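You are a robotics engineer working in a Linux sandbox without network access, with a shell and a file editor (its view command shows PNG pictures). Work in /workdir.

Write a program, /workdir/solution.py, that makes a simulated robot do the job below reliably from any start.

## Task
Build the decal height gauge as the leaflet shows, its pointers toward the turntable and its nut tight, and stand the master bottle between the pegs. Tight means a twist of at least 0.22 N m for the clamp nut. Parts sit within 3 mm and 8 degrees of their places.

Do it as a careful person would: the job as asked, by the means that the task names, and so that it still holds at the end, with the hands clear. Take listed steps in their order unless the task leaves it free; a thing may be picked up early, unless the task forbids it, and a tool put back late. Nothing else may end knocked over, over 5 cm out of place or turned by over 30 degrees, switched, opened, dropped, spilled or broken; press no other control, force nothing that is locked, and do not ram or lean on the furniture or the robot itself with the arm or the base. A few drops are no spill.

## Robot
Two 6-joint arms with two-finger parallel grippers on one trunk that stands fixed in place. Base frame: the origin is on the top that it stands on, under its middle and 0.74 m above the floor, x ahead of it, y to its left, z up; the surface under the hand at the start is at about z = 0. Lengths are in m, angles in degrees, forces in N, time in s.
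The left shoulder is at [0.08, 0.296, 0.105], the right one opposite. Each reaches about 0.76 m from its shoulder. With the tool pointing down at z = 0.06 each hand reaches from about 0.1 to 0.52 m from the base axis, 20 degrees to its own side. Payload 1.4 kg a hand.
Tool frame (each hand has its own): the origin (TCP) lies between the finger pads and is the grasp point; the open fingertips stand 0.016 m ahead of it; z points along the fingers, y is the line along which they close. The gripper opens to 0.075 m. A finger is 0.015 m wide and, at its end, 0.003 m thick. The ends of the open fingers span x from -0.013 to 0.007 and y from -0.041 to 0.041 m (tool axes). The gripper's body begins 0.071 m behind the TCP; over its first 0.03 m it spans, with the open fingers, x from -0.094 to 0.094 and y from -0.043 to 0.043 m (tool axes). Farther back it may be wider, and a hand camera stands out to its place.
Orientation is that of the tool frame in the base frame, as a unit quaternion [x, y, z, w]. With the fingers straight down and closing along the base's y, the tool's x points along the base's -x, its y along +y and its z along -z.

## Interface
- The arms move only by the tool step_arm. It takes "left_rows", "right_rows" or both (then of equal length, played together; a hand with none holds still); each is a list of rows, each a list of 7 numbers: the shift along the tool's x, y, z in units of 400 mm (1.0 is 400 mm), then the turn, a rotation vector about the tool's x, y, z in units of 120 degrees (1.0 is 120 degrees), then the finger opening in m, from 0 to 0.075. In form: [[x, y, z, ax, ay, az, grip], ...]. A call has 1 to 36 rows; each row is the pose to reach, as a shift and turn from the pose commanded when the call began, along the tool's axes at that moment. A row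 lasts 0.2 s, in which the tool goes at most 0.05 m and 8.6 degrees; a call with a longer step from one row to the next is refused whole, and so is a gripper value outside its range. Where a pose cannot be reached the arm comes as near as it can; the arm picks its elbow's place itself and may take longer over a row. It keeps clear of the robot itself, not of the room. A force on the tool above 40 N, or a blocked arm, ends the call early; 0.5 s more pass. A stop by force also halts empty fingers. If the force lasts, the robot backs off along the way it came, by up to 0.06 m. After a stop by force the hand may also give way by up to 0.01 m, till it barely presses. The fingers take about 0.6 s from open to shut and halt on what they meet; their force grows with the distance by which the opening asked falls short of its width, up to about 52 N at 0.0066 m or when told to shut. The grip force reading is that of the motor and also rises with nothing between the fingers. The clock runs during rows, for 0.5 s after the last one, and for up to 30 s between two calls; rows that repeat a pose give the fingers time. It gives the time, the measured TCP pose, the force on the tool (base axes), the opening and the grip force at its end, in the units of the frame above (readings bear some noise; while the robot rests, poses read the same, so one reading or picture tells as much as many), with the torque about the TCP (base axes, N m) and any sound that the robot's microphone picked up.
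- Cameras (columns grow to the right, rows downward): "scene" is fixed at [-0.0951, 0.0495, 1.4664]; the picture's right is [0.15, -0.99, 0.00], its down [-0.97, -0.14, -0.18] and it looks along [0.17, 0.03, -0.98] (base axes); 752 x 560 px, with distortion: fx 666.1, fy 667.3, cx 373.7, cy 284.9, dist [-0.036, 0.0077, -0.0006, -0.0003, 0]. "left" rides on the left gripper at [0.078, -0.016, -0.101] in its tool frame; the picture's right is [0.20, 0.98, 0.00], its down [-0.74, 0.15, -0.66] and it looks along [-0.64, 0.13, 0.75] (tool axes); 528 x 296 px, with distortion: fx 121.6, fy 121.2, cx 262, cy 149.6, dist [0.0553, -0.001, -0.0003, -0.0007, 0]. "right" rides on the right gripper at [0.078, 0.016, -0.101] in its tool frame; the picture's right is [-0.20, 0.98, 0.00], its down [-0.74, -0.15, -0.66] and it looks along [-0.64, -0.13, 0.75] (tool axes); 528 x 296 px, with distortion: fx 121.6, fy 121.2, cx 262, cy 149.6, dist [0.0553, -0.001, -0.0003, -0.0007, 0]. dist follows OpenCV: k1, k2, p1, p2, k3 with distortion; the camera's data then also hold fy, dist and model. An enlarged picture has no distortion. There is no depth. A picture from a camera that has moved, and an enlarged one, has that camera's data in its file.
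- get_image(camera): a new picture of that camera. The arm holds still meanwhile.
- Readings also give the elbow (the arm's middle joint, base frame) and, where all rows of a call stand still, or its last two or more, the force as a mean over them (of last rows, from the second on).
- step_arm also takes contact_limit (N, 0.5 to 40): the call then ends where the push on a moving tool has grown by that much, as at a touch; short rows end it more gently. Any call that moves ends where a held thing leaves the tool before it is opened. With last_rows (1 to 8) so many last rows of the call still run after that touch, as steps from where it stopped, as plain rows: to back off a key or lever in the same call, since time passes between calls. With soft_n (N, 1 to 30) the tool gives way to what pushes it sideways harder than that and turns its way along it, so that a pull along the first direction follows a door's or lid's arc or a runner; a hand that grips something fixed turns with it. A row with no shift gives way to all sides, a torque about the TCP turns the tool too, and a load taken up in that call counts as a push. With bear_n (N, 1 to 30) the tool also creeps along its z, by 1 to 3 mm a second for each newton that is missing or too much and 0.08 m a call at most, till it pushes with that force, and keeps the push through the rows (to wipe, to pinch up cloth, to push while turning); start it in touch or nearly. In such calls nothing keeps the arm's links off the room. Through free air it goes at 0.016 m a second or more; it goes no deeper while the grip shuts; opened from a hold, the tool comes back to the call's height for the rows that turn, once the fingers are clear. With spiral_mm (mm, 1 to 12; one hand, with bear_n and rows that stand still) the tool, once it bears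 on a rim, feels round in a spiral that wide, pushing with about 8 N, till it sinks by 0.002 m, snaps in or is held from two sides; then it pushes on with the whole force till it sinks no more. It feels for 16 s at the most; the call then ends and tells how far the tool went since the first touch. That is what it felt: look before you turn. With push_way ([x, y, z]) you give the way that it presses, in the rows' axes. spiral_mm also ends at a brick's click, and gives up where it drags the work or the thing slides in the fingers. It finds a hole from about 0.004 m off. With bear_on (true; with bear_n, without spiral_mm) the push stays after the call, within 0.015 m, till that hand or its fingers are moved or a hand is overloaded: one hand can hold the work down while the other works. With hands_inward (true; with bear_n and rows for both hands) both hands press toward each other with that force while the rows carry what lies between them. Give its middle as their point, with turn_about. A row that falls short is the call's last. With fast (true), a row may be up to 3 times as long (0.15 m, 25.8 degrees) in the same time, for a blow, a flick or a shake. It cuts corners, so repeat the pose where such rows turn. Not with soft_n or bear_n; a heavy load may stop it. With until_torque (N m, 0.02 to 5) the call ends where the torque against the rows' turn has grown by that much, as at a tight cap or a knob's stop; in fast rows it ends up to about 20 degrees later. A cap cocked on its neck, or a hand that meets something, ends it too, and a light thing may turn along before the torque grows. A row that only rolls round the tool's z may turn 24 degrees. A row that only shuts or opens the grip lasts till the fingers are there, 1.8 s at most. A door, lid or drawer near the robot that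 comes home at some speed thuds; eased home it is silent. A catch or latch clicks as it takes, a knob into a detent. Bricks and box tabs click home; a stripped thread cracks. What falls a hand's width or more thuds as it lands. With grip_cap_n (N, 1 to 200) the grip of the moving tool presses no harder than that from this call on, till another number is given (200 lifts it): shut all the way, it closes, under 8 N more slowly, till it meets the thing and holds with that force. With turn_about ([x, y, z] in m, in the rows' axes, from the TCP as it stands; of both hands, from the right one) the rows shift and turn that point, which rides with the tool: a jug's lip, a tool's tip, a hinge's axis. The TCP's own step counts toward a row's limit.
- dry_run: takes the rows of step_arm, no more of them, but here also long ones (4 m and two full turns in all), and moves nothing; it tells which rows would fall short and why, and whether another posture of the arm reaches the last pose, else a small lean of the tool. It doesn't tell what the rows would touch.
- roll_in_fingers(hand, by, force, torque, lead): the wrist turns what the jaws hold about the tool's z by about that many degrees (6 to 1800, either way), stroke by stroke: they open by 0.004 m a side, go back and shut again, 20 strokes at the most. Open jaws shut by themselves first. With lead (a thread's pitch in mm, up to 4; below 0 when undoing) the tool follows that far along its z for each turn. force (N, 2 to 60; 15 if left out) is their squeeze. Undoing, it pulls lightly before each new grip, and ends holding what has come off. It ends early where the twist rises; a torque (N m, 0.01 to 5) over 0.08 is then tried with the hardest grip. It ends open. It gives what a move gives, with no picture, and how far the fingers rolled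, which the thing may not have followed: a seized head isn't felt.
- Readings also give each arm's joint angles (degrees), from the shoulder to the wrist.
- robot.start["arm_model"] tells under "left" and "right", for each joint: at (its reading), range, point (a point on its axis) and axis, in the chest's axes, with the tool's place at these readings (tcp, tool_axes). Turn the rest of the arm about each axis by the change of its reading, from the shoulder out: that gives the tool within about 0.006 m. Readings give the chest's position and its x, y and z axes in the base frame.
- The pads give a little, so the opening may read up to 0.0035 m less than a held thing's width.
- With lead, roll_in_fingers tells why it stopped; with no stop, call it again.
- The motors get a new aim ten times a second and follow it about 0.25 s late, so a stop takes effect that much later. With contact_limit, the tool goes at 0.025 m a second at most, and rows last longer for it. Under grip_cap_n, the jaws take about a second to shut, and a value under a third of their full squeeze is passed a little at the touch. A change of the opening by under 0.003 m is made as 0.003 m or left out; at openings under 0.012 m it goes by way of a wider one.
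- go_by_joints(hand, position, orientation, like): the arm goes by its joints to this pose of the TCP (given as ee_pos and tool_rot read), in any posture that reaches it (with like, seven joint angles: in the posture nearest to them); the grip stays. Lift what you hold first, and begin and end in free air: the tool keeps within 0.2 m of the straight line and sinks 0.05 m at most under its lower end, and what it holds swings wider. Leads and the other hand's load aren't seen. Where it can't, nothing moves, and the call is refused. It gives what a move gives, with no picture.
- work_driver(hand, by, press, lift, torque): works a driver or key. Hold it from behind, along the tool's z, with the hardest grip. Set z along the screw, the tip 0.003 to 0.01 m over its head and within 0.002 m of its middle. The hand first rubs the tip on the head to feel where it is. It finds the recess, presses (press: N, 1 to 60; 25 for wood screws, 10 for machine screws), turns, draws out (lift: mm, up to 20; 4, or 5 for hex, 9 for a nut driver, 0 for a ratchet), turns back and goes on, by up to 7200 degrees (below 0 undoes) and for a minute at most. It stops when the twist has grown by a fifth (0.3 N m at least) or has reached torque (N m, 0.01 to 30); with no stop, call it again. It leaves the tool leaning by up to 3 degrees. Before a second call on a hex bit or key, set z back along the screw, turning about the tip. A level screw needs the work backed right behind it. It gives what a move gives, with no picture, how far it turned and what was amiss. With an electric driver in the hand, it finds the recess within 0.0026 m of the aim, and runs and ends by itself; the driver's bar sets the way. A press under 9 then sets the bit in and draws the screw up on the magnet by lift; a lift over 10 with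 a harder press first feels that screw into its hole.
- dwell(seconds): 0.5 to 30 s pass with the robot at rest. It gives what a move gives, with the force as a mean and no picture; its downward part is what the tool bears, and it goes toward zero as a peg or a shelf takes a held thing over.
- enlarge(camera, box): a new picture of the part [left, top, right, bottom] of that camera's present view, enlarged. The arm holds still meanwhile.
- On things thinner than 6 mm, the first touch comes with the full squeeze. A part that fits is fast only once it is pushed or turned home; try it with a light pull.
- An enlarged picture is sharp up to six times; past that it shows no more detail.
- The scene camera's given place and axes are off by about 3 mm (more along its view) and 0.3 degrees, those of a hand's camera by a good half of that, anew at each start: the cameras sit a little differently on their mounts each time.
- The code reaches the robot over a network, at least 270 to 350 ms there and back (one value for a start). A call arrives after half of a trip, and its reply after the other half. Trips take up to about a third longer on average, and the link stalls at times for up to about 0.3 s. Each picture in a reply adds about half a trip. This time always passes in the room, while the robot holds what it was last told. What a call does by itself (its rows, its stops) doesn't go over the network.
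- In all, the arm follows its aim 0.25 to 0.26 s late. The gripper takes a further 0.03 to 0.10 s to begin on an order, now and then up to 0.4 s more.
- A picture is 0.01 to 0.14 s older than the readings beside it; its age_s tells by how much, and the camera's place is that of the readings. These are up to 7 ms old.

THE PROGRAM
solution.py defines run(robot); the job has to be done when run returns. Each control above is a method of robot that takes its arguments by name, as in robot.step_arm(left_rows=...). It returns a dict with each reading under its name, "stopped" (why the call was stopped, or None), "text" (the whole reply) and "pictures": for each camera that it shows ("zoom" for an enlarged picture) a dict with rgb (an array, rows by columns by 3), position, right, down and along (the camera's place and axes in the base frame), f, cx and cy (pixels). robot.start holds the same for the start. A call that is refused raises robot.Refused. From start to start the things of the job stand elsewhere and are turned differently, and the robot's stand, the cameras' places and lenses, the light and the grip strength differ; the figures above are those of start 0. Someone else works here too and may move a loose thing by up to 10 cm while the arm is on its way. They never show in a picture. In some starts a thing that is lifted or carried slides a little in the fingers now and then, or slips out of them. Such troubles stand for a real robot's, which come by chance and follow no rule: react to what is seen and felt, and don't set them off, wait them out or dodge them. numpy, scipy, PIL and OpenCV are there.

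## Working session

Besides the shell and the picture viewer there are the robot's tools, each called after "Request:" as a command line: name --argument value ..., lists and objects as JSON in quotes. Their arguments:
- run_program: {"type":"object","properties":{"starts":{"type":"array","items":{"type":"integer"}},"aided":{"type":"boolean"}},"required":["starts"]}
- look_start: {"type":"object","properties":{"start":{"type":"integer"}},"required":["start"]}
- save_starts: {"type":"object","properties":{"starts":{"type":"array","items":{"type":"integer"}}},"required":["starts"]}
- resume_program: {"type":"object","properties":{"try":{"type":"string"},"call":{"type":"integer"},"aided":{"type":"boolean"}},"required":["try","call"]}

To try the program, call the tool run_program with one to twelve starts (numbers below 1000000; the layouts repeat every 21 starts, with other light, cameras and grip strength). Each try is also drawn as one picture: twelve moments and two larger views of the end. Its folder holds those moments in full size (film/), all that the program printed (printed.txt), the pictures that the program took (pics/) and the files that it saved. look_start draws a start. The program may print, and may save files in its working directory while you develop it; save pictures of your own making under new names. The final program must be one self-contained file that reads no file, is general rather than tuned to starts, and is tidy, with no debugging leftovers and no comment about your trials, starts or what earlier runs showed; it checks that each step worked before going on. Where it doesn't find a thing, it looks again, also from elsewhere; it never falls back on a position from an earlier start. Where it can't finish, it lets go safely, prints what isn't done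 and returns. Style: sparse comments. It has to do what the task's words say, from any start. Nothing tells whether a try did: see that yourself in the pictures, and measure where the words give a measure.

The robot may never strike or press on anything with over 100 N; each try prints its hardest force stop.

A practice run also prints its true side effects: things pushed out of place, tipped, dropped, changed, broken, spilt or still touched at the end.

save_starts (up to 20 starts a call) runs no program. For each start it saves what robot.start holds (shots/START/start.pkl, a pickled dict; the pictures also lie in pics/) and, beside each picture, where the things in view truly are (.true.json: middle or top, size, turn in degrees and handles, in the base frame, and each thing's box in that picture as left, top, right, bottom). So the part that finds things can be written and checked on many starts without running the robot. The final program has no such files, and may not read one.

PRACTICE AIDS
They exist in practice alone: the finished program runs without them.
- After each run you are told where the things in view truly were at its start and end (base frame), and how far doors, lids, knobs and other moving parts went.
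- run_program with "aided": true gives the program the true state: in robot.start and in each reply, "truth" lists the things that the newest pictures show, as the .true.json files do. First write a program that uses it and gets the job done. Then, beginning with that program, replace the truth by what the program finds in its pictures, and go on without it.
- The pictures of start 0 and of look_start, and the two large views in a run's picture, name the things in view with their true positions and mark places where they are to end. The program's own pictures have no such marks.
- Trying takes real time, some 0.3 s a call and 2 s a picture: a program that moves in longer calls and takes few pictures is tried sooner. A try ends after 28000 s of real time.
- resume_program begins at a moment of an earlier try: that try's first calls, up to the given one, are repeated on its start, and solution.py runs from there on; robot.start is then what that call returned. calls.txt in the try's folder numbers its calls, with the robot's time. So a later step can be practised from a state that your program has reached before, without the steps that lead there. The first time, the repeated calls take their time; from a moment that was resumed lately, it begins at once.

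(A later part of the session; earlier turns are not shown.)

Request:
run_program --starts '[2032,2033,2034,2035,2036,2037,2038,2039,2040,2041,2042,2043]' --aided true

```text
start 2032: the program ran to its end; ended at 1480 s after 612 calls; force stops 0; side effects: none; picture: runs/045_start2032/film.png
truly, at the start (base frame, m): bronze bush middle [0.293, 0.141, 0.011], turned -34.0 degrees; thrust bearing middle [0.503, 0.08, 0.006], turned 96.0 degrees; turntable cross middle [0.199, 0.121, 0.007], turned -68.0 degrees; centring peg middle [0.414, 0.263, 0.014], turned -72.0 degrees; centring peg middle [0.38, 0.158, 0.017], turned -90.0 degrees; centring peg middle [0.38, 0.113, 0.017], turned -90.0 degrees; centring peg middle [0.38, 0.068, 0.017], turned -90.0 degrees; square column middle [0.231, -0.383, 0.103], turned -23.0 degrees; yellow spacer middle [0.136, -0.497, 0.008], turned -68.0 degrees; yellow pointer middle [0.317, -0.416, 0.006], turned -174.0 degrees; green spacer middle [0.289, -0.329, 0.014], turned 162.0 degrees; green pointer middle [0.29, -0.575, 0.006], turned 16.0 degrees; orange spacer middle [0.119, -0.17, 0.023], turned -168.0 degrees; orange pointer middle [0.43, -0.244, 0.006], turned -173.0 degrees; purple spacer middle [0.366, -0.515, 0.01], turned 104.0 degrees; purple pointer middle [0.292, -0.498, 0.006], turned -157.0 degrees
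truly, at the end (base frame, m): thrust bearing middle [0.295, -0.131, 0.018], turned 66.0 degrees; turntable cross middle [0.296, -0.129, 0.03], turned 179.0 degrees; centring peg middle [0.326, -0.1, 0.039], turned -132.0 degrees; centring peg middle [0.326, -0.16, 0.039], turned -120.0 degrees; centring peg middle [0.266, -0.099, 0.039], turned -122.0 degrees; centring peg middle [0.265, -0.16, 0.039], turned -105.0 degrees; square column middle [0.295, -0.238, 0.116], turned 1.0 degrees; yellow pointer middle [0.294, -0.214, 0.059], turned -88.0 degrees; green pointer middle [0.295, -0.214, 0.099], turned -91.0 degrees; orange spacer middle [0.294, -0.238, 0.128], turned -108.0 degrees; orange pointer middle [0.295, -0.214, 0.156], turned -90.0 degrees; purple spacer middle [0.295, -0.238, 0.172], turned 148.0 degrees; purple pointer middle [0.296, -0.214, 0.188], turned -93.0 degrees; thick washer middle [0.295, -0.238, 0.198], turned -63.0 degrees; master bottle middle [0.296, -0.13, 0.141], turned 85.0 degrees; clamp nut middle [0.295, -0.238, 0.213], turned -89.0 degrees
nut tightened; the motors read 0.54 N m
DONE

start 2033: the program ran to its end; ended at 1495 s after 610 calls; force stops 0; side effects: none; picture: runs/045_start2033/film.png
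truly, at the start (base frame, m): bronze bush middle [0.207, 0.517, 0.011], turned -164.0 degrees; thrust bearing middle [0.27, 0.41, 0.006], turned -154.0 degrees; turntable cross middle [0.536, 0.489, 0.007], turned -24.0 degrees; centring peg middle [0.38, 0.603, 0.017], turned -90.0 degrees; centring peg middle [0.38, 0.558, 0.017], turned -90.0 degrees; centring peg middle [0.38, 0.513, 0.017], turned -90.0 degrees; centring peg middle [0.38, 0.468, 0.017], turned -90.0 degrees; square column middle [0.207, 0.198, 0.103], turned -160.0 degrees; yellow spacer middle [0.375, -0.061, 0.008], turned -5.0 degrees; yellow pointer middle [0.219, 0.038, 0.006], turned -172.0 degrees; green spacer middle [0.35, 0.416, 0.014], turned -63.0 degrees; green pointer middle [0.287, -0.123, 0.006], turned -180.0 degrees; orange spacer middle [0.127, 0.059, 0.023], turned 2.0 degrees; orange pointer middle [0.332, 0.074, 0.006], turned -162.0 degrees; purple spacer middle [0.172, -0.149, 0.01], turned 128.0 degrees; purple pointer middle [0.266, -0.058, 0.006], turned -165.0 degrees
truly, at the end (base frame, m): bronze bush middle [0.295, 0.27, 0.023], turned 154.0 degrees; thrust bearing middle [0.295, 0.27, 0.018], turned 160.0 degrees; turntable cross middle [0.296, 0.27, 0.03], turned -91.0 degrees; centring peg middle [0.266, 0.3, 0.039], turned -135.0 degrees; centring peg middle [0.326, 0.239, 0.039], turned -136.0 degrees; centring peg middle [0.327, 0.299, 0.039], turned -120.0 degrees; centring peg middle [0.265, 0.24, 0.039], turned -136.0 degrees; square column middle [0.295, 0.162, 0.116], turned -178.0 degrees; yellow pointer middle [0.295, 0.187, 0.059], turned -90.0 degrees; green spacer middle [0.295, 0.161, 0.079], turned -106.0 degrees; green pointer middle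 [0.294, 0.186, 0.099], turned -88.0 degrees; orange spacer middle [0.295, 0.162, 0.128], turned 25.0 degrees; orange pointer middle [0.295, 0.186, 0.156], turned -90.0 degrees; purple spacer middle [0.295, 0.162, 0.172], turned 172.0 degrees; purple pointer middle [0.296, 0.186, 0.188], turned -93.0 degrees; thick washer middle [0.295, 0.161, 0.198], turned 56.0 degrees
nut tightened; the motors read 0.58 N m
DONE

start 2034: the program ran to its end; ended at 1973 s after 836 calls; force stops 0; side effects: none; picture: runs/045_start2034/film.png
truly, at the start (base frame, m): bronze bush middle [0.034, -0.076, 0.011], turned 30.0 degrees; thrust bearing middle [0.208, 0.092, 0.006], turned 36.0 degrees; turntable cross middle [-0.193, 0.019, 0.007], turned 153.0 degrees; centring peg middle [-0.016, 0.2, 0.017], turned -45.0 degrees; centring peg middle [0.016, 0.168, 0.017], turned -45.0 degrees; centring peg middle [0.048, 0.136, 0.017], turned -45.0 degrees; centring peg middle [0.08, 0.104, 0.017], turned -45.0 degrees; square column middle [0.429, -0.116, 0.103], turned 111.0 degrees; yellow spacer middle [0.225, -0.338, 0.008], turned -159.0 degrees; yellow pointer middle [0.349, -0.304, 0.006], turned -116.0 degrees; green spacer middle [0.55, -0.246, 0.014], turned -19.0 degrees; green pointer middle [0.506, -0.345, 0.006], turned 158.0 degrees; orange spacer middle [0.363, -0.481, 0.023], turned -118.0 degrees; orange pointer middle [0.315, -0.229, 0.006], turned -142.0 degrees; purple spacer middle [0.182, -0.312, 0.01], turned -65.0 degrees; purple pointer middle [0.408, -0.334, 0.006], turned 43.0 degrees
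truly, at the end (base frame, m): turntable cross middle [0.159, -0.095, 0.03], turned -136.0 degrees; centring peg middle [0.158, -0.137, 0.039], turned -122.0 degrees; centring peg middle [0.117, -0.094, 0.039], turned -45.0 degrees; centring peg middle [0.16, -0.052, 0.039], turned -15.0 degrees; centring peg middle [0.202, -0.096, 0.039], turned -61.0 degrees; square column middle [0.235, -0.172, 0.116], turned 136.0 degrees; yellow pointer middle [0.218, -0.155, 0.059], turned -45.0 degrees; green spacer middle [0.235, -0.172, 0.079], turned 27.0 degrees; green pointer middle [0.218, -0.155, 0.099], turned -44.0 degrees; orange spacer middle [0.235, -0.172, 0.128], turned -47.0 degrees; orange pointer middle [0.218, -0.155, 0.156], turned -45.0 degrees; purple spacer middle [0.236, -0.172, 0.172], turned 83.0 degrees; purple pointer middle [0.219, -0.154, 0.188], turned -48.0 degrees; thick washer middle [0.235, -0.171, 0.198], turned -84.0 degrees; master bottle middle [0.16, -0.093, 0.141], turned 39.0 degrees; clamp nut middle [0.235, -0.172, 0.213], turned -49.0 degrees
the hand met something over the peg 1
no free way for the right arm
no free way for the right arm
no free way for the right arm
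no free way for the right arm
the left arm was stopped on its way
no free way for the right arm
no free way for the right arm
nut tightened; the motors read 0.59 N m
DONE

start 2035: the program ran to its end; ended at 1589 s after 686 calls; force stops 0; side effects: none; picture: runs/045_start2035/film.png
truly, at the start (base frame, m): bronze bush middle [0.385, -0.178, 0.011], turned -107.0 degrees; thrust bearing middle [0.426, -0.007, 0.006], turned -118.0 degrees; turntable cross middle [0.525, 0.056, 0.007], turned -81.0 degrees; centring peg middle [0.38, 0.203, 0.017], turned -90.0 degrees; centring peg middle [0.38, 0.158, 0.017], turned -90.0 degrees; centring peg middle [0.38, 0.113, 0.017], turned -90.0 degrees; centring peg middle [0.38, 0.068, 0.017], turned -90.0 degrees; square column middle [0.481, -0.507, 0.103], turned 29.0 degrees; yellow spacer middle [0.465, -0.24, 0.008], turned -7.0 degrees; yellow pointer middle [0.225, -0.318, 0.006], turned 156.0 degrees; green spacer middle [0.322, -0.298, 0.014], turned 157.0 degrees; green pointer middle [0.24, -0.418, 0.006], turned 177.0 degrees; orange spacer middle [0.183, -0.121, 0.023], turned -25.0 degrees; orange pointer middle [0.341, -0.355, 0.006], turned -177.0 degrees; purple spacer middle [0.483, -0.428, 0.01], turned -10.0 degrees; purple pointer middle [0.273, -0.495, 0.006], turned 148.0 degrees
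truly, at the end (base frame, m): thrust bearing middle [0.295, -0.13, 0.018], turned -87.0 degrees; turntable cross middle [0.294, -0.131, 0.03], turned -179.0 degrees; centring peg middle [0.265, -0.162, 0.039], turned -138.0 degrees; centring peg middle [0.324, -0.1, 0.039], turned -133.0 degrees; centring peg middle [0.264, -0.101, 0.039], turned -119.0 degrees; centring peg middle [0.326, -0.16, 0.039], turned -104.0 degrees; square column middle [0.295, -0.238, 0.116], turned 92.0 degrees; yellow spacer middle [0.296, -0.238, 0.045], turned -6.0 degrees; yellow pointer middle [0.294, -0.214, 0.059], turned -89.0 degrees; green spacer middle [0.296, -0.238, 0.079], turned 107.0 degrees; green pointer middle [0.295, -0.214, 0.099], turned -89.0 degrees; orange spacer middle [0.295, -0.237, 0.128], turned -98.0 degrees; orange pointer middle [0.295, -0.213, 0.156], turned -90.0 degrees; purple spacer middle [0.295, -0.238, 0.172], turned 18.0 degrees; purple pointer middle [0.296, -0.214, 0.188], turned -93.0 degrees; thick washer middle [0.295, -0.238, 0.198], turned 60.0 degrees
nut tightened; the motors read 0.57 N m
DONE

start 2036: the program ran to its end; ended at 1931 s after 856 calls; force stops 0; side effects: none; picture: runs/045_start2036/film.png
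truly, at the start (base frame, m): thrust bearing middle [0.685, 0.197, 0.006], turned 98.0 degrees; turntable cross middle [0.548, 0.446, 0.007], turned -57.0 degrees; centring peg middle [0.701, 0.478, 0.014], turned -11.0 degrees; centring peg middle [0.663, 0.338, 0.017], turned -135.0 degrees; centring peg middle [0.631, 0.306, 0.017], turned -135.0 degrees; centring peg middle [0.531, 0.213, 0.007], turned 114.0 degrees; square column middle [0.504, 0.206, 0.103], turned -138.0 degrees; yellow spacer middle [0.243, -0.206, 0.008], turned -94.0 degrees; yellow pointer middle [0.145, 0.034, 0.006], turned 142.0 degrees; green spacer middle [-0.016, -0.084, 0.014], turned -48.0 degrees; green pointer middle [0.165, -0.169, 0.006], turned 115.0 degrees; orange spacer middle [0.176, 0.118, 0.023], turned 41.0 degrees; orange pointer middle [0.243, 0.035, 0.006], turned 112.0 degrees; purple spacer middle [0.011, 0.149, 0.01], turned 45.0 degrees; purple pointer middle [0.197, -0.102, 0.006], turned 117.0 degrees; thick washer middle [0.33, -0.137, 0.005], turned 78.0 degrees
truly, at the end (base frame, m): thrust bearing middle [0.4, 0.194, 0.018], turned 114.0 degrees; turntable cross middle [0.401, 0.195, 0.03], turned -135.0 degrees; centring peg middle [0.358, 0.194, 0.039], turned -148.0 degrees; centring peg middle [0.401, 0.151, 0.039], turned -167.0 degrees; square column middle [0.323, 0.118, 0.116], turned -133.0 degrees; yellow pointer middle [0.341, 0.135, 0.059], turned -136.0 degrees; green pointer middle [0.34, 0.136, 0.099], turned -134.0 degrees; orange spacer middle [0.324, 0.117, 0.128], turned 30.0 degrees; orange pointer middle [0.341, 0.135, 0.156], turned -135.0 degrees; purple pointer middle [0.341, 0.134, 0.188], turned -138.0 degrees; thick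 washer middle [0.323, 0.118, 0.198], turned 103.0 degrees; master bottle middle [0.403, 0.195, 0.141], turned -125.0 degrees; clamp nut middle [0.323, 0.118, 0.213], turned 107.0 degrees; gauge leaflet middle [0.517, -0.165, 0.133], turned -135.0 degrees
nut tightened; the motors read 0.59 N m
DONE

start 2037: the program ran to its end; ended at 1506 s after 655 calls; force stops 0; side effects: none; picture: runs/045_start2037/film.png
truly, at the start (base frame, m): bronze bush middle [0.125, 0.001, 0.011], turned -69.0 degrees; thrust bearing middle [0.291, 0.355, 0.006], turned -179.0 degrees; turntable cross middle [0.193, 0.535, 0.007], turned -11.0 degrees; centring peg middle [0.38, 0.553, 0.017], turned -90.0 degrees; centring peg middle [0.38, 0.508, 0.017], turned -90.0 degrees; centring peg middle [0.38, 0.463, 0.017], turned -90.0 degrees; centring peg middle [0.385, 0.382, 0.014], turned 50.0 degrees; square column middle [0.446, 0.103, 0.103], turned -75.0 degrees; yellow spacer middle [0.14, 0.136, 0.008], turned -124.0 degrees; yellow pointer middle [0.29, -0.053, 0.006], turned -169.0 degrees; green spacer middle [0.415, 0.219, 0.014], turned -153.0 degrees; green pointer middle [0.397, -0.197, 0.006], turned -147.0 degrees; orange spacer middle [0.031, -0.16, 0.023], turned 29.0 degrees; orange pointer middle [0.284, 0.026, 0.006], turned -168.0 degrees; purple spacer middle [0.473, -0.038, 0.01], turned 8.0 degrees; purple pointer middle [0.404, -0.103, 0.006], turned -180.0 degrees
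truly, at the end (base frame, m): thrust bearing middle [0.294, 0.22, 0.018], turned 151.0 degrees; turntable cross middle [0.294, 0.22, 0.03], turned -89.0 degrees; centring peg middle [0.265, 0.189, 0.039], turned -148.0 degrees; centring peg middle [0.264, 0.25, 0.039], turned -135.0 degrees; centring peg middle [0.325, 0.19, 0.039], turned -134.0 degrees; centring peg middle [0.324, 0.251, 0.039], turned -40.0 degrees; square column middle [0.295, 0.112, 0.116], turned -89.0 degrees; yellow pointer middle [0.294, 0.136, 0.059], turned -89.0 degrees; green spacer middle [0.295, 0.113, 0.079], turned -142.0 degrees; green pointer middle [0.295, 0.137, 0.099], turned -89.0 degrees; orange spacer middle [0.295, 0.113, 0.128], turned 44.0 degrees; orange pointer middle [0.295, 0.136, 0.156], turned -91.0 degrees; purple spacer middle [0.295, 0.112, 0.172], turned 21.0 degrees; purple pointer middle [0.296, 0.137, 0.188], turned -94.0 degrees; thick washer middle [0.295, 0.112, 0.198], turned 108.0 degrees; master bottle middle [0.296, 0.219, 0.141], turned -114.0 degrees
nut tightened; the motors read 0.59 N m
DONE

start 2038: the program ran to its end; ended at 1599 s after 689 calls; force stops 0; side effects: none; picture: runs/045_start2038/film.png
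truly, at the start (base frame, m): bronze bush middle [0.297, 0.68, 0.011], turned 120.0 degrees; thrust bearing middle [0.314, 0.411, 0.006], turned -20.0 degrees; turntable cross middle [0.084, 0.478, 0.007], turned 120.0 degrees; centring peg middle [0.334, 0.645, 0.014], turned -82.0 degrees; centring peg middle [0.38, 0.558, 0.017], turned -90.0 degrees; centring peg middle [0.38, 0.513, 0.017], turned -90.0 degrees; centring peg middle [0.38, 0.468, 0.017], turned -90.0 degrees; square column middle [0.319, -0.187, 0.103], turned 83.0 degrees; yellow spacer middle [0.419, 0.18, 0.008], turned 5.0 degrees; yellow pointer middle [0.266, -0.016, 0.006], turned -173.0 degrees; green spacer middle [0.377, -0.196, 0.014], turned 34.0 degrees; green pointer middle [0.363, -0.121, 0.006], turned 179.0 degrees; orange spacer middle [0.158, 0.092, 0.023], turned 17.0 degrees; orange pointer middle [0.268, 0.046, 0.006], turned -161.0 degrees; purple spacer middle [0.468, -0.155, 0.01], turned -17.0 degrees; purple pointer middle [0.373, -0.061, 0.006], turned -166.0 degrees
truly, at the end (base frame, m): bronze bush middle [0.295, 0.27, 0.023], turned 56.0 degrees; thrust bearing middle [0.294, 0.27, 0.018], turned -35.0 degrees; turntable cross middle [0.295, 0.27, 0.03], turned -88.0 degrees; centring peg middle [0.325, 0.302, 0.039], turned -125.0 degrees; centring peg middle [0.326, 0.241, 0.04], turned -148.0 degrees; centring peg middle [0.266, 0.239, 0.039], turned -134.0 degrees; centring peg middle [0.264, 0.3, 0.039], turned -104.0 degrees; square column middle [0.295, 0.162, 0.116], turned -179.0 degrees; yellow spacer middle [0.296, 0.162, 0.045], turned 35.0 degrees; yellow pointer middle [0.295, 0.187, 0.059], turned -89.0 degrees; green spacer middle [0.295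, 0.163, 0.079], turned 66.0 degrees; green pointer middle [0.294, 0.186, 0.099], turned -89.0 degrees; orange spacer middle [0.295, 0.161, 0.128], turned 17.0 degrees; orange pointer middle [0.295, 0.186, 0.156], turned -90.0 degrees; purple spacer middle [0.295, 0.162, 0.172], turned -3.0 degrees; purple pointer middle [0.296, 0.187, 0.188], turned -93.0 degrees
the left arm was stopped on its way
nut tightened; the motors read 0.57 N m
DONE

start 2039: the program ran to its end; ended at 3082 s after 1070 calls; force stops 0; side effects: none; picture: runs/045_start2039/film.png
truly, at the start (base frame, m): bronze bush middle [0.516, 0.138, 0.011], turned 173.0 degrees; thrust bearing middle [0.482, 0.391, 0.006], turned -72.0 degrees; turntable cross middle [0.769, 0.151, 0.007], turned 67.0 degrees; centring peg middle [0.695, 0.369, 0.017], turned -135.0 degrees; centring peg middle [0.663, 0.338, 0.017], turned -135.0 degrees; centring peg middle [0.631, 0.306, 0.017], turned -135.0 degrees; centring peg middle [0.599, 0.274, 0.017], turned -135.0 degrees; square column middle [0.28, -0.181, 0.103], turned -100.0 degrees; yellow pointer middle [0.193, 0.011, 0.006], turned 123.0 degrees; green spacer middle [0.215, -0.194, 0.014], turned 134.0 degrees; green pointer middle [0.076, -0.13, 0.006], turned 139.0 degrees; orange spacer middle [0.075, 0.059, 0.023], turned 147.0 degrees; orange pointer middle [0.263, 0.018, 0.006], turned 133.0 degrees; purple spacer middle [0.462, 0.015, 0.01], turned 120.0 degrees; purple pointer middle [0.126, -0.044, 0.006], turned 169.0 degrees; thick washer middle [0.365, -0.114, 0.005], turned 149.0 degrees
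truly, at the end (base frame, m): bronze bush middle [0.335, 0.149, 0.023], turned 63.0 degrees; thrust bearing middle [-0.147, -0.021, 0.006], turned 32.0 degrees; turntable cross middle [0.769, 0.151, 0.007], turned 67.0 degrees; centring peg middle [0.695, 0.369, 0.017], turned -135.0 degrees; centring peg middle [0.663, 0.338, 0.017], turned -135.0 degrees; centring peg middle [0.631, 0.306, 0.017], turned -135.0 degrees; centring peg middle [0.599, 0.274, 0.017], turned -135.0 degrees; square column middle [0.28, -0.181, 0.103], turned -100.0 degrees; yellow pointer middle [0.193, 0.011, 0.006], turned 123.0 degrees; green spacer middle [0.215, -0.194, 0.014], turned 134.0 degrees; green pointer middle [0.076, -0.13, 0.006], turned 139.0 degrees; orange spacer middle [0.075, 0.059, 0.023], turned 147.0 degrees; orange pointer middle [0.263, 0.018, 0.006], turned 133.0 degrees; purple spacer middle [0.462, 0.015, 0.01], turned 120.0 degrees; purple pointer middle [0.126, -0.044, 0.006], turned 169.0 degrees; thick washer middle [0.365, -0.114, 0.005], turned 149.0 degrees
the bush does not go home
the bearing does not go home
the bearing does not go home
the bearing does not go home
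the bearing does not go home
the bearing does not go home
the bearing does not go home
the bearing does not go home
the bearing does not go home
the bearing does not go home
the bearing does not go home
the bearing does not go home
the bearing does not go home
the bearing does not go home
the bearing does not go home
the bearing does not go home
the bearing does not go home
Defeat('the bearing could not be fitted')

start 2040: the simulator could not run this start; take another

start 2041: the program ran to its end; ended at 1731 s after 696 calls; force stops 1, the hardest at 40 N; side effects: none; picture: runs/045_start2041/film.png
truly, at the start (base frame, m): bronze bush middle [0.624, 0.581, 0.011], turned -112.0 degrees; thrust bearing middle [0.295, 0.327, 0.006], turned 177.0 degrees; turntable cross middle [0.408, 0.433, 0.007], turned -102.0 degrees; centring peg middle [0.672, 0.519, 0.014], turned -95.0 degrees; centring peg middle [0.663, 0.338, 0.017], turned -135.0 degrees; centring peg middle [0.631, 0.306, 0.017], turned -135.0 degrees; centring peg middle [0.599, 0.274, 0.017], turned -135.0 degrees; square column middle [0.482, 0.058, 0.103], turned -125.0 degrees; yellow spacer middle [0.104, 0.12, 0.008], turned -88.0 degrees; yellow pointer middle [0.212, -0.014, 0.006], turned 136.0 degrees; green spacer middle [0.353, -0.128, 0.014], turned 37.0 degrees; green pointer middle [0.072, -0.109, 0.006], turned 134.0 degrees; orange spacer middle [0.325, 0.244, 0.023], turned 113.0 degrees; orange pointer middle [0.219, 0.132, 0.006], turned 115.0 degrees; purple spacer middle [0.446, 0.005, 0.01], turned 71.0 degrees; purple pointer middle [0.267, 0.0, 0.006], turned 133.0 degrees
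truly, at the end (base frame, m): bronze bush middle [0.399, 0.194, 0.023], turned -153.0 degrees; thrust bearing middle [0.399, 0.194, 0.018], turned 148.0 degrees; turntable cross middle [0.4, 0.194, 0.03], turned -137.0 degrees; centring peg middle [0.357, 0.196, 0.039], turned -125.0 degrees; centring peg middle [0.401, 0.237, 0.039], turned -152.0 degrees; centring peg middle [0.398, 0.151, 0.039], turned 177.0 degrees; centring peg middle [0.443, 0.193, 0.039], turned -151.0 degrees; square column middle [0.323, 0.118, 0.116], turned -134.0 degrees; yellow pointer middle [0.34, 0.136, 0.059], turned -134.0 degrees; green spacer middle [0.323, 0.118, 0.079], turned 51.0 degrees; green pointer middle [0.34, 0.136, 0.099], turned -134.0 degrees; orange spacer middle [0.323, 0.119, 0.128], turned 96.0 degrees; orange pointer middle [0.341, 0.135, 0.156], turned -135.0 degrees; purple spacer middle [0.323, 0.119, 0.172], turned 70.0 degrees; purple pointer middle [0.341, 0.135, 0.188], turned -138.0 degrees; thick washer middle [0.324, 0.118, 0.198], turned -128.0 degrees
the hand met something over the peg 3
nut tightened; the motors read 0.55 N m
DONE

start 2042: the program ran to its end; ended at 2169 s after 829 calls; force stops 0; side effects: none; picture: runs/045_start2042/film.png
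truly, at the start (base frame, m): bronze bush middle [0.316, -0.159, 0.011], turned 151.0 degrees; thrust bearing middle [0.0, -0.138, 0.006], turned -12.0 degrees; turntable cross middle [0.126, -0.13, 0.007], turned -123.0 degrees; centring peg middle [-0.003, 0.08, 0.017], turned 0.0 degrees; centring peg middle [0.042, 0.08, 0.017], turned 0.0 degrees; centring peg middle [0.087, 0.08, 0.017], turned 0.0 degrees; centring peg middle [0.177, -0.007, 0.014], turned 147.0 degrees; square column middle [0.542, -0.159, 0.103], turned -89.0 degrees; yellow spacer middle [0.422, 0.125, 0.008], turned 145.0 degrees; yellow pointer middle [0.608, 0.036, 0.006], turned -91.0 degrees; green spacer middle [0.381, -0.211, 0.014], turned 9.0 degrees; green pointer middle [0.72, 0.128, 0.006], turned -95.0 degrees; orange spacer middle [0.65, 0.196, 0.023], turned 58.0 degrees; orange pointer middle [0.525, -0.078, 0.006], turned -82.0 degrees; purple spacer middle [0.592, -0.207, 0.01], turned 126.0 degrees; purple pointer middle [0.694, -0.079, 0.006], turned -69.0 degrees
truly, at the end (base frame, m): turntable cross middle [0.33, -0.004, 0.03], turned -1.0 degrees; centring peg middle [0.36, -0.035, 0.039], turned -61.0 degrees; centring peg middle [0.36, 0.026, 0.039], turned 122.0 degrees; centring peg middle [0.299, -0.034, 0.039], turned 31.0 degrees; square column middle [0.438, -0.005, 0.116], turned -89.0 degrees; yellow spacer middle [0.437, -0.004, 0.045], turned 166.0 degrees; yellow pointer middle [0.413, -0.005, 0.059], turned 1.0 degrees; green spacer middle [0.438, -0.005, 0.079], turned 27.0 degrees; green pointer middle [0.414, -0.006, 0.099], turned 1.0 degrees; orange spacer middle [0.438, -0.005, 0.128], turned 30.0 degrees; orange pointer middle [0.413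, -0.005, 0.156], turned 0.0 degrees; purple spacer middle [0.439, -0.005, 0.172], turned 138.0 degrees; purple pointer middle [0.413, -0.004, 0.188], turned -4.0 degrees; thick washer middle [0.438, -0.005, 0.198], turned 176.0 degrees; master bottle middle [0.332, -0.005, 0.141], turned 89.0 degrees; clamp nut middle [0.438, -0.005, 0.213], turned 177.0 degrees
no free way for the left arm
nut tightened; the motors read 0.63 N m
DONE

start 2043: the program ran to its end; ended at 1596 s after 945 calls; force stops 0; side effects: none; picture: runs/045_start2043/film.png
truly, at the start (base frame, m): bronze bush middle [0.291, 0.256, 0.011], turned -42.0 degrees; thrust bearing middle [0.762, 0.505, 0.006], turned -115.0 degrees; turntable cross middle [0.745, 0.197, 0.007], turned 76.0 degrees; centring peg middle [0.695, 0.369, 0.017], turned -135.0 degrees; centring peg middle [0.663, 0.338, 0.017], turned -135.0 degrees; centring peg middle [0.631, 0.306, 0.017], turned -135.0 degrees; centring peg middle [0.561, 0.263, 0.014], turned 71.0 degrees; square column middle [0.267, -0.161, 0.103], turned 140.0 degrees; yellow spacer middle [0.445, 0.01, 0.008], turned 118.0 degrees; yellow pointer middle [0.176, 0.013, 0.006], turned 136.0 degrees; green spacer middle [0.271, -0.028, 0.014], turned 43.0 degrees; green pointer middle [0.093, -0.102, 0.006], turned 108.0 degrees; orange spacer middle [0.02, -0.142, 0.023], turned -88.0 degrees; orange pointer middle [0.196, 0.113, 0.006], turned 112.0 degrees; purple spacer middle [0.063, 0.127, 0.01], turned 81.0 degrees; purple pointer middle [0.152, -0.047, 0.006], turned -63.0 degrees
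truly, at the end (base frame, m): bronze bush middle [0.399, 0.194, 0.023], turned -44.0 degrees; turntable cross middle [0.398, 0.194, 0.03], turned 45.0 degrees; centring peg middle [0.399, 0.236, 0.039], turned -149.0 degrees; centring peg middle [0.356, 0.193, 0.039], turned -150.0 degrees; centring peg middle [0.399, 0.151, 0.039], turned -166.0 degrees; centring peg middle [0.442, 0.193, 0.039], turned 42.0 degrees; square column middle [0.312, 0.131, 0.038], turned 135.0 degrees; yellow spacer middle [0.445, 0.01, 0.008], turned 118.0 degrees; yellow pointer middle [0.176, 0.013, 0.006], turned 136.0 degrees; green spacer middle [0.271, -0.028, 0.014], turned 43.0 degrees; green pointer middle [0.093, -0.102, 0.006], turned 108.0 degrees; orange spacer middle [0.02, -0.142, 0.023], turned -88.0 degrees; orange pointer middle [0.196, 0.113, 0.006], turned 112.0 degrees; purple spacer middle [0.063, 0.127, 0.01], turned 81.0 degrees; purple pointer middle [0.152, -0.047, 0.006], turned -63.0 degrees; thick washer middle [0.247, -0.24, 0.005], turned 52.0 degrees
the left arm was stopped on its way
the cross did not come up
the column does not go home
the column is not on its seat
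Defeat('the column is nowhere to be seen')
```

```bash
cd /workdir; grep -v "glide err\|  travel" runs/045_start2039/log.txt | cut -c1-200 | grep -n "" | sed -n '1,12p'; grep -n "found plate" runs/045_start2039/log.txt;  grep -v "glide err" runs/045_start2039/log.txt | awk '/== bush/{p=1} p' | cut -c1-200 | head -70
```

```text
1:   9    0.0     see scene z2.6   0.0s
2:  18    0.0     see left z2.7   0.0s
3:  29   12.6     see right z2.7   0.0s
4:  40   21.0     see scene z2.6   0.0s
5:  50   31.6     see left z2.7   0.0s
6:  50   31.6     found plate [375.3 168.6  -0. ] up 1.0 score 0.67
7:  50   31.6     found bottle [624.3 188.   -0. ] up 1.0 score 0.91
8:  50   31.6     found rack [647.9 323.2   0. ] up 1.0 score 0.86
9:  50   31.6     found green pointer [  56.2 -125.1   -0. ] up 1.0 score 0.73
10:  50   31.6     found orange spacer [71.9 49.3  0. ] up 1.0 score 0.87
11:  50   31.6     found purple spacer [464.9   9.3  -0. ] up 1.0 score 0.59
12:  50   31.6     found bush [518.6 134.9  -0. ] up 1.0 score 0.65
6:  50   31.6     found plate [375.3 168.6  -0. ] up 1.0 score 0.67
 105  108.1 == bush
 106  108.1     see scene z3.0 plate 0.88/0.1  0.1s
 107  108.1     see scene z2.5 plate 0.94/0.1  0.1s
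 108  108.1     see scene z3.0 plate 0.91/0.1  0.1s
 108  108.1   planned in 0.6s
 109  120.1   travel right [ 22.9  10.8 -36.5  79.3   2.1   0.2] 0.0s
 109  120.1  pick bush left grip 0 tilt 20 slant 0 cost 0.2 short 0 
 110  124.8   travel left [-20.7  35.7 -16.7  46.6  -1.6  10.1] 0.2s
 111  124.8     see left z1.8 plate 0.94/0.1; bush 0.86/1.0 e=[-1.2 -2.8  0.1]t0 fing [0.77, 0.83] 0.3s
 112  124.8     see left z5.2 bush 0.84/1.0 e=[-1.2 -2.8  0.1]t0 fing [0.87, 0.9] 0.0s
 114  130.8     see left z6.0 bush 0.84/1.0 e=[-1.2 -2.8  0.1]t0 fing [0.78, 0.94] 0.1s
 116  136.4   held gap 18.8 off [-0.5  0.   0.1] [ 0.  -0.1 -0. ]
 118  143.9   travel left [-32.    1.1  24.7  40.6   1.4  -0.7] 0.0s
 119  143.9     see left z1.7 plate 0.63/0.8; bush 0.75/0.8 e=[-1.1 -1.9  0.9]t1  0.4s
 121  149.2     see left z6.0 plate 0.59/0.0; bush 0.91/0.8 e=[-1.7 -2.   1. ]t0  0.1s
 123  153.7     see left z6.0 plate 0.64/0.0; bush 0.91/0.8 e=[-2.3 -1.8  0.4]t0  0.1s
 125  158.3     see left z6.0 plate 0.59/0.0; bush 0.93/0.8 e=[-2.5 -2.4  0.5]t0  0.1s
 126  162.3   sink to 16.0: from [-0.1 -0.2 25.9] [-0.   0.1 -0.1] got [ 0.3 -0.4 18. ] [-0.3 -0.4  0.1] True F [-1.6, 0.4, 0.0]
 131  184.9   sink to -1.0: from [ 0.3 -0.4 18. ] [-0.3 -0.4  0.1] got [ 3.8 -4.9 17.1] [-1.6 -1.8 -0.2] False F [-3.8, 2.9, 7.5]
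 133  189.2     see left z1.5 plate 0.62/0.8; bush 0.70/0.8 e=[-1.9 -2.2  1. ]t2  0.4s
 135  194.2     see left z6.0 plate 0.60/0.1; bush 0.89/0.8 e=[-1.4 -1.3  0.7]t0  0.1s
 140  216.6   sink to 16.0: from [-0.9 -0.  29.1] [-0.1  0.2 -0. ] got [ 0.9 -0.2 18. ] [-0.2 -0.4  0.2] True F [-1.5, 0.5, -0.6]
 145  239.2   sink to -1.0: from [ 0.9 -0.2 18. ] [-0.2 -0.4  0.2] got [ 4.2 -3.2 17.2] [-1.6 -1.8  0.2] False F [-3.2, 1.3, 8.3]
 147  243.5     see left z1.5 plate 0.64/0.8; bush 0.67/0.8 e=[-1.8 -2.4  1.4]t2  0.4s
 149  248.5     see left z6.0 plate 0.60/0.1; bush 0.90/0.8 e=[-1.9 -2.   0.5]t0  0.1s
 150  252.8   sink to 16.0: from [-0.4  0.3 33.8] [ 0.1  0.  -0.2] got [ 0.2 -1.  17.9] [-0.1 -0.3 -0. ] True F [-1.1, 1.0, -0.3]
 155  275.3   sink to -1.0: from [ 0.2 -1.  17.9] [-0.1 -0.3 -0. ] got [ 4.3 -4.4 16.8] [-1.5 -2.1 -0.1] False F [-3.8, 3.1, 8.4]
 156  279.7 **  the bush does not go home
 158  286.9   travel left [-75.7  25.4  -0.6  40.7   1.1  -0.7] 0.0s
 159  286.9     see left z1.7 bush 0.79/0.8 e=[-2.4 -1.5  1. ]t0  0.4s
 161  292.5     see left z6.0 bush 0.85/0.8 e=[-3.7 -1.4  0.8]t0  0.1s
 162  296.3   sink to -1.0: from [-1.7  0.6  2.8] [0.3 0.2 0.2] got [ 0.4 -0.2  0.7] [ 0.  -0.2  0. ] True F [0.3, 0.1, 0.4]
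 164  297.5     see left z4.8 bush 0.90/1.0 e=[-2.8 -1.8  0.1]t0 fing [0.73, 0.93] 0.1s
 166  300.1     see scene z2.5   0.1s
 167  300.1     see scene z2.5 plate 0.94/0.0  0.1s
 168  300.1     see scene z3.0 plate 0.93/0.1  0.1s
 168  300.1   planned in 0.7s
 168  300.1  pick bush left grip 0 tilt 10 slant 0 cost 0.6 short 0 
 169  305.5   travel left [-75.7  35.  -18.3  58.2   0.4  -0.2] 0.0s
 170  305.5     see left z1.9 bush 0.88/1.0 e=[-2.5 -1.7  0.1]t0 fing [0.77, 0.82] 0.3s
 171  305.5     see left z5.5 bush 0.83/1.0 e=[-2.5 -1.7  0.1]t0 fing [0.87, 0.89] 0.1s
 173  311.5     see left z6.0 bush 0.87/1.0 e=[-2.5 -1.7  0.1]t0 fing [0.76, 0.92] 0.1s
 176  321.0   held gap 18.6 off [-0.1  0.   0.2] [-0. -0. -0.]
 178  333.7   travel left [-34.4  10.5  13.3  59.1  -7.7  71.3] 0.8s
 179  333.7     see left z1.7 plate 0.71/0.4; bush 0.77/0.9 e=[-2.1 -1.7  0. ]t1  0.4s
 181  339.0     see left z6.0 plate 0.80/0.1; bush 0.91/0.8 e=[-1.7 -0.9 -0.2]t0  0.1s
 184  352.1   sink to 16.0: from [ 0.6  0.5 26.2] [ 0.1 -0.2 -0.2] got [-0.8 -0.9 15.1] [-0.1  0.1 -0.1] True F [-1.3, 1.4, -0.8]
 189  374.7   sink to -1.0: from [-0.8 -0.9 15.1] [-0.1  0.1 -0.1] got [3.2 3.7 9.9] [ 1.4 -1.2  0.2] False F [-0.4, 0.9, 4.1]
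 191  379.0     see left z1.6 plate 0.72/0.4; bush 0.69/0.8 e=[-1.1 -1.6  0.1]t2  0.4s
 193  384.0     see left z6.0 plate 0.78/0.1; bush 0.89/0.8 e=[-1.5 -1.9 -0.5]t0  0.1s
 194  388.2   sink to 16.0: from [-0.4  1.  29.8] [ 0.1 -0.   0.1] got [-0.6 -0.5 14.9] [-0.2  0.  -0.1] True F [1.0, -0.4, 0.2]
 199  410.4   sink to -1.0: from [-0.6 -0.5 14.9] [-0.2  0.  -0.1] got [1.2 4.3 9.8] [ 1.5 -0.7  0. ] True F [1.0, -0.8, 6.8]
 201  411.6     see left z5.0 plate 0.62/0.0; bush 0.52/1.0 e=[-4.  -0.2  1.6]t0 fing [0.76, 0.9] 0.1s
 203  414.5     see left z5.7 plate 0.77/0.1; bush 0.90/0.9 e=[-1.8 -0.7  2. ]t0 fing [0.83, 0.79] 0.1s
 203  414.5 == bearing
 204  414.5     see scene z3.1   0.0s
 205  414.5     see scene z2.5   0.1s
 206  414.5     see scene z3.0 plate 0.50/0.0  0.1s
 206  414.5   planned in 0.3s
 206  414.5  pick bearing left grip 0 tilt 10 slant 0 cost 0.1 short 0 
 207  423.1   travel left [ 11.6  32.9 -11.   53.7   1.9  -1.8] 0.1s
 208  423.1     see left z1.9 bearing 0.71/1.0 e=[-0.1 -1.3 -0. ]t0 fing [0.82, 0.77] 0.2s
 209  423.1     see left z4.3 bearing 0.68/1.0 e=[-0.  -1.3 -0. ]t0 fing [0.91, 0.9] 0.0s
 212  432.8     see left z4.8 bearing 0.79/1.0 e=[-0.  -1.3 -0. ]t0 fing [0.9, 0.82] 0.1s
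 214  438.7   held gap 42.8 off [ 0.7 -0.  -0.7] [ 0.   0.1 -0. ]
 216  447.0   travel left [-32.   10.1  14.   51.8   1.8  -1.8] 0.1s
 217  447.0     see left z1.7 plate 0.62/0.8; bearing 0.78/0.9 e=[-1.9 -1.5  0.9]t0  0.5s
 219  452.4     see left z4.6 plate 0.62/0.1; bearing 0.88/0.9 e=[-1.3 -0.8  0.9]t0  0.1s
 224  474.5   sink to 16.0: from [-0.  -0.1 26.1] [-0.1  0.   0.2] got [ 2.9  1.5 22.7] [ 0.3 -1.4  0.2] False F [-1.7, 1.7, 0.5]
 226  478.1     see left z1.6 plate 0.71/0.8; bearing 0.81/1.0 e=[-1.1 -1.3  0.9]t1  0.4s
```

View /workdir/runs/045_start2039/film.png

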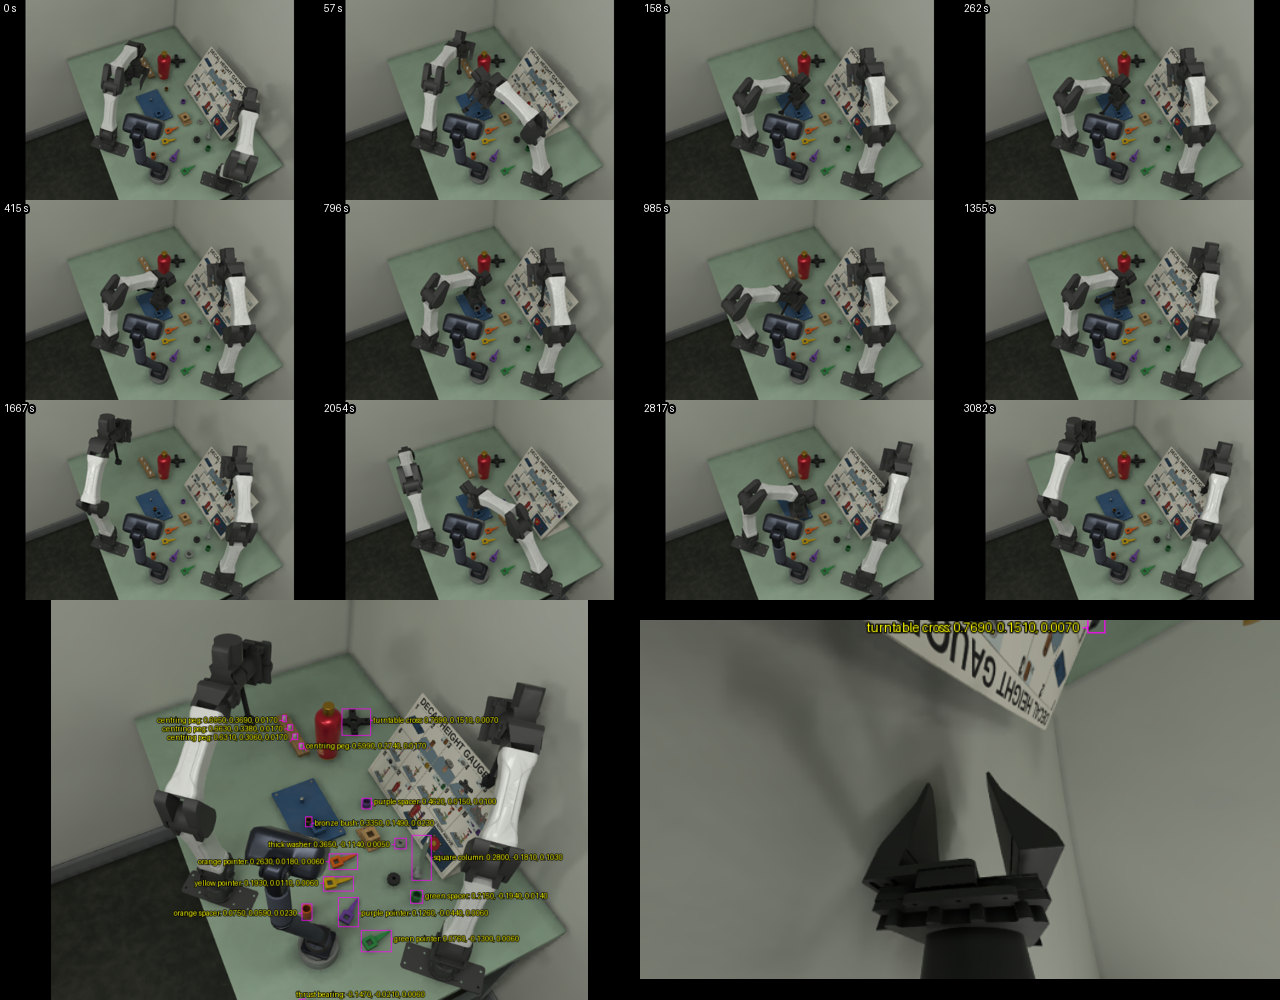

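View /workdir/runs/045_start2039/ov/0059.jpg

```text
The path /workdir/runs/045_start2039/ov/0059.jpg does not exist. Please provide a valid path.
```

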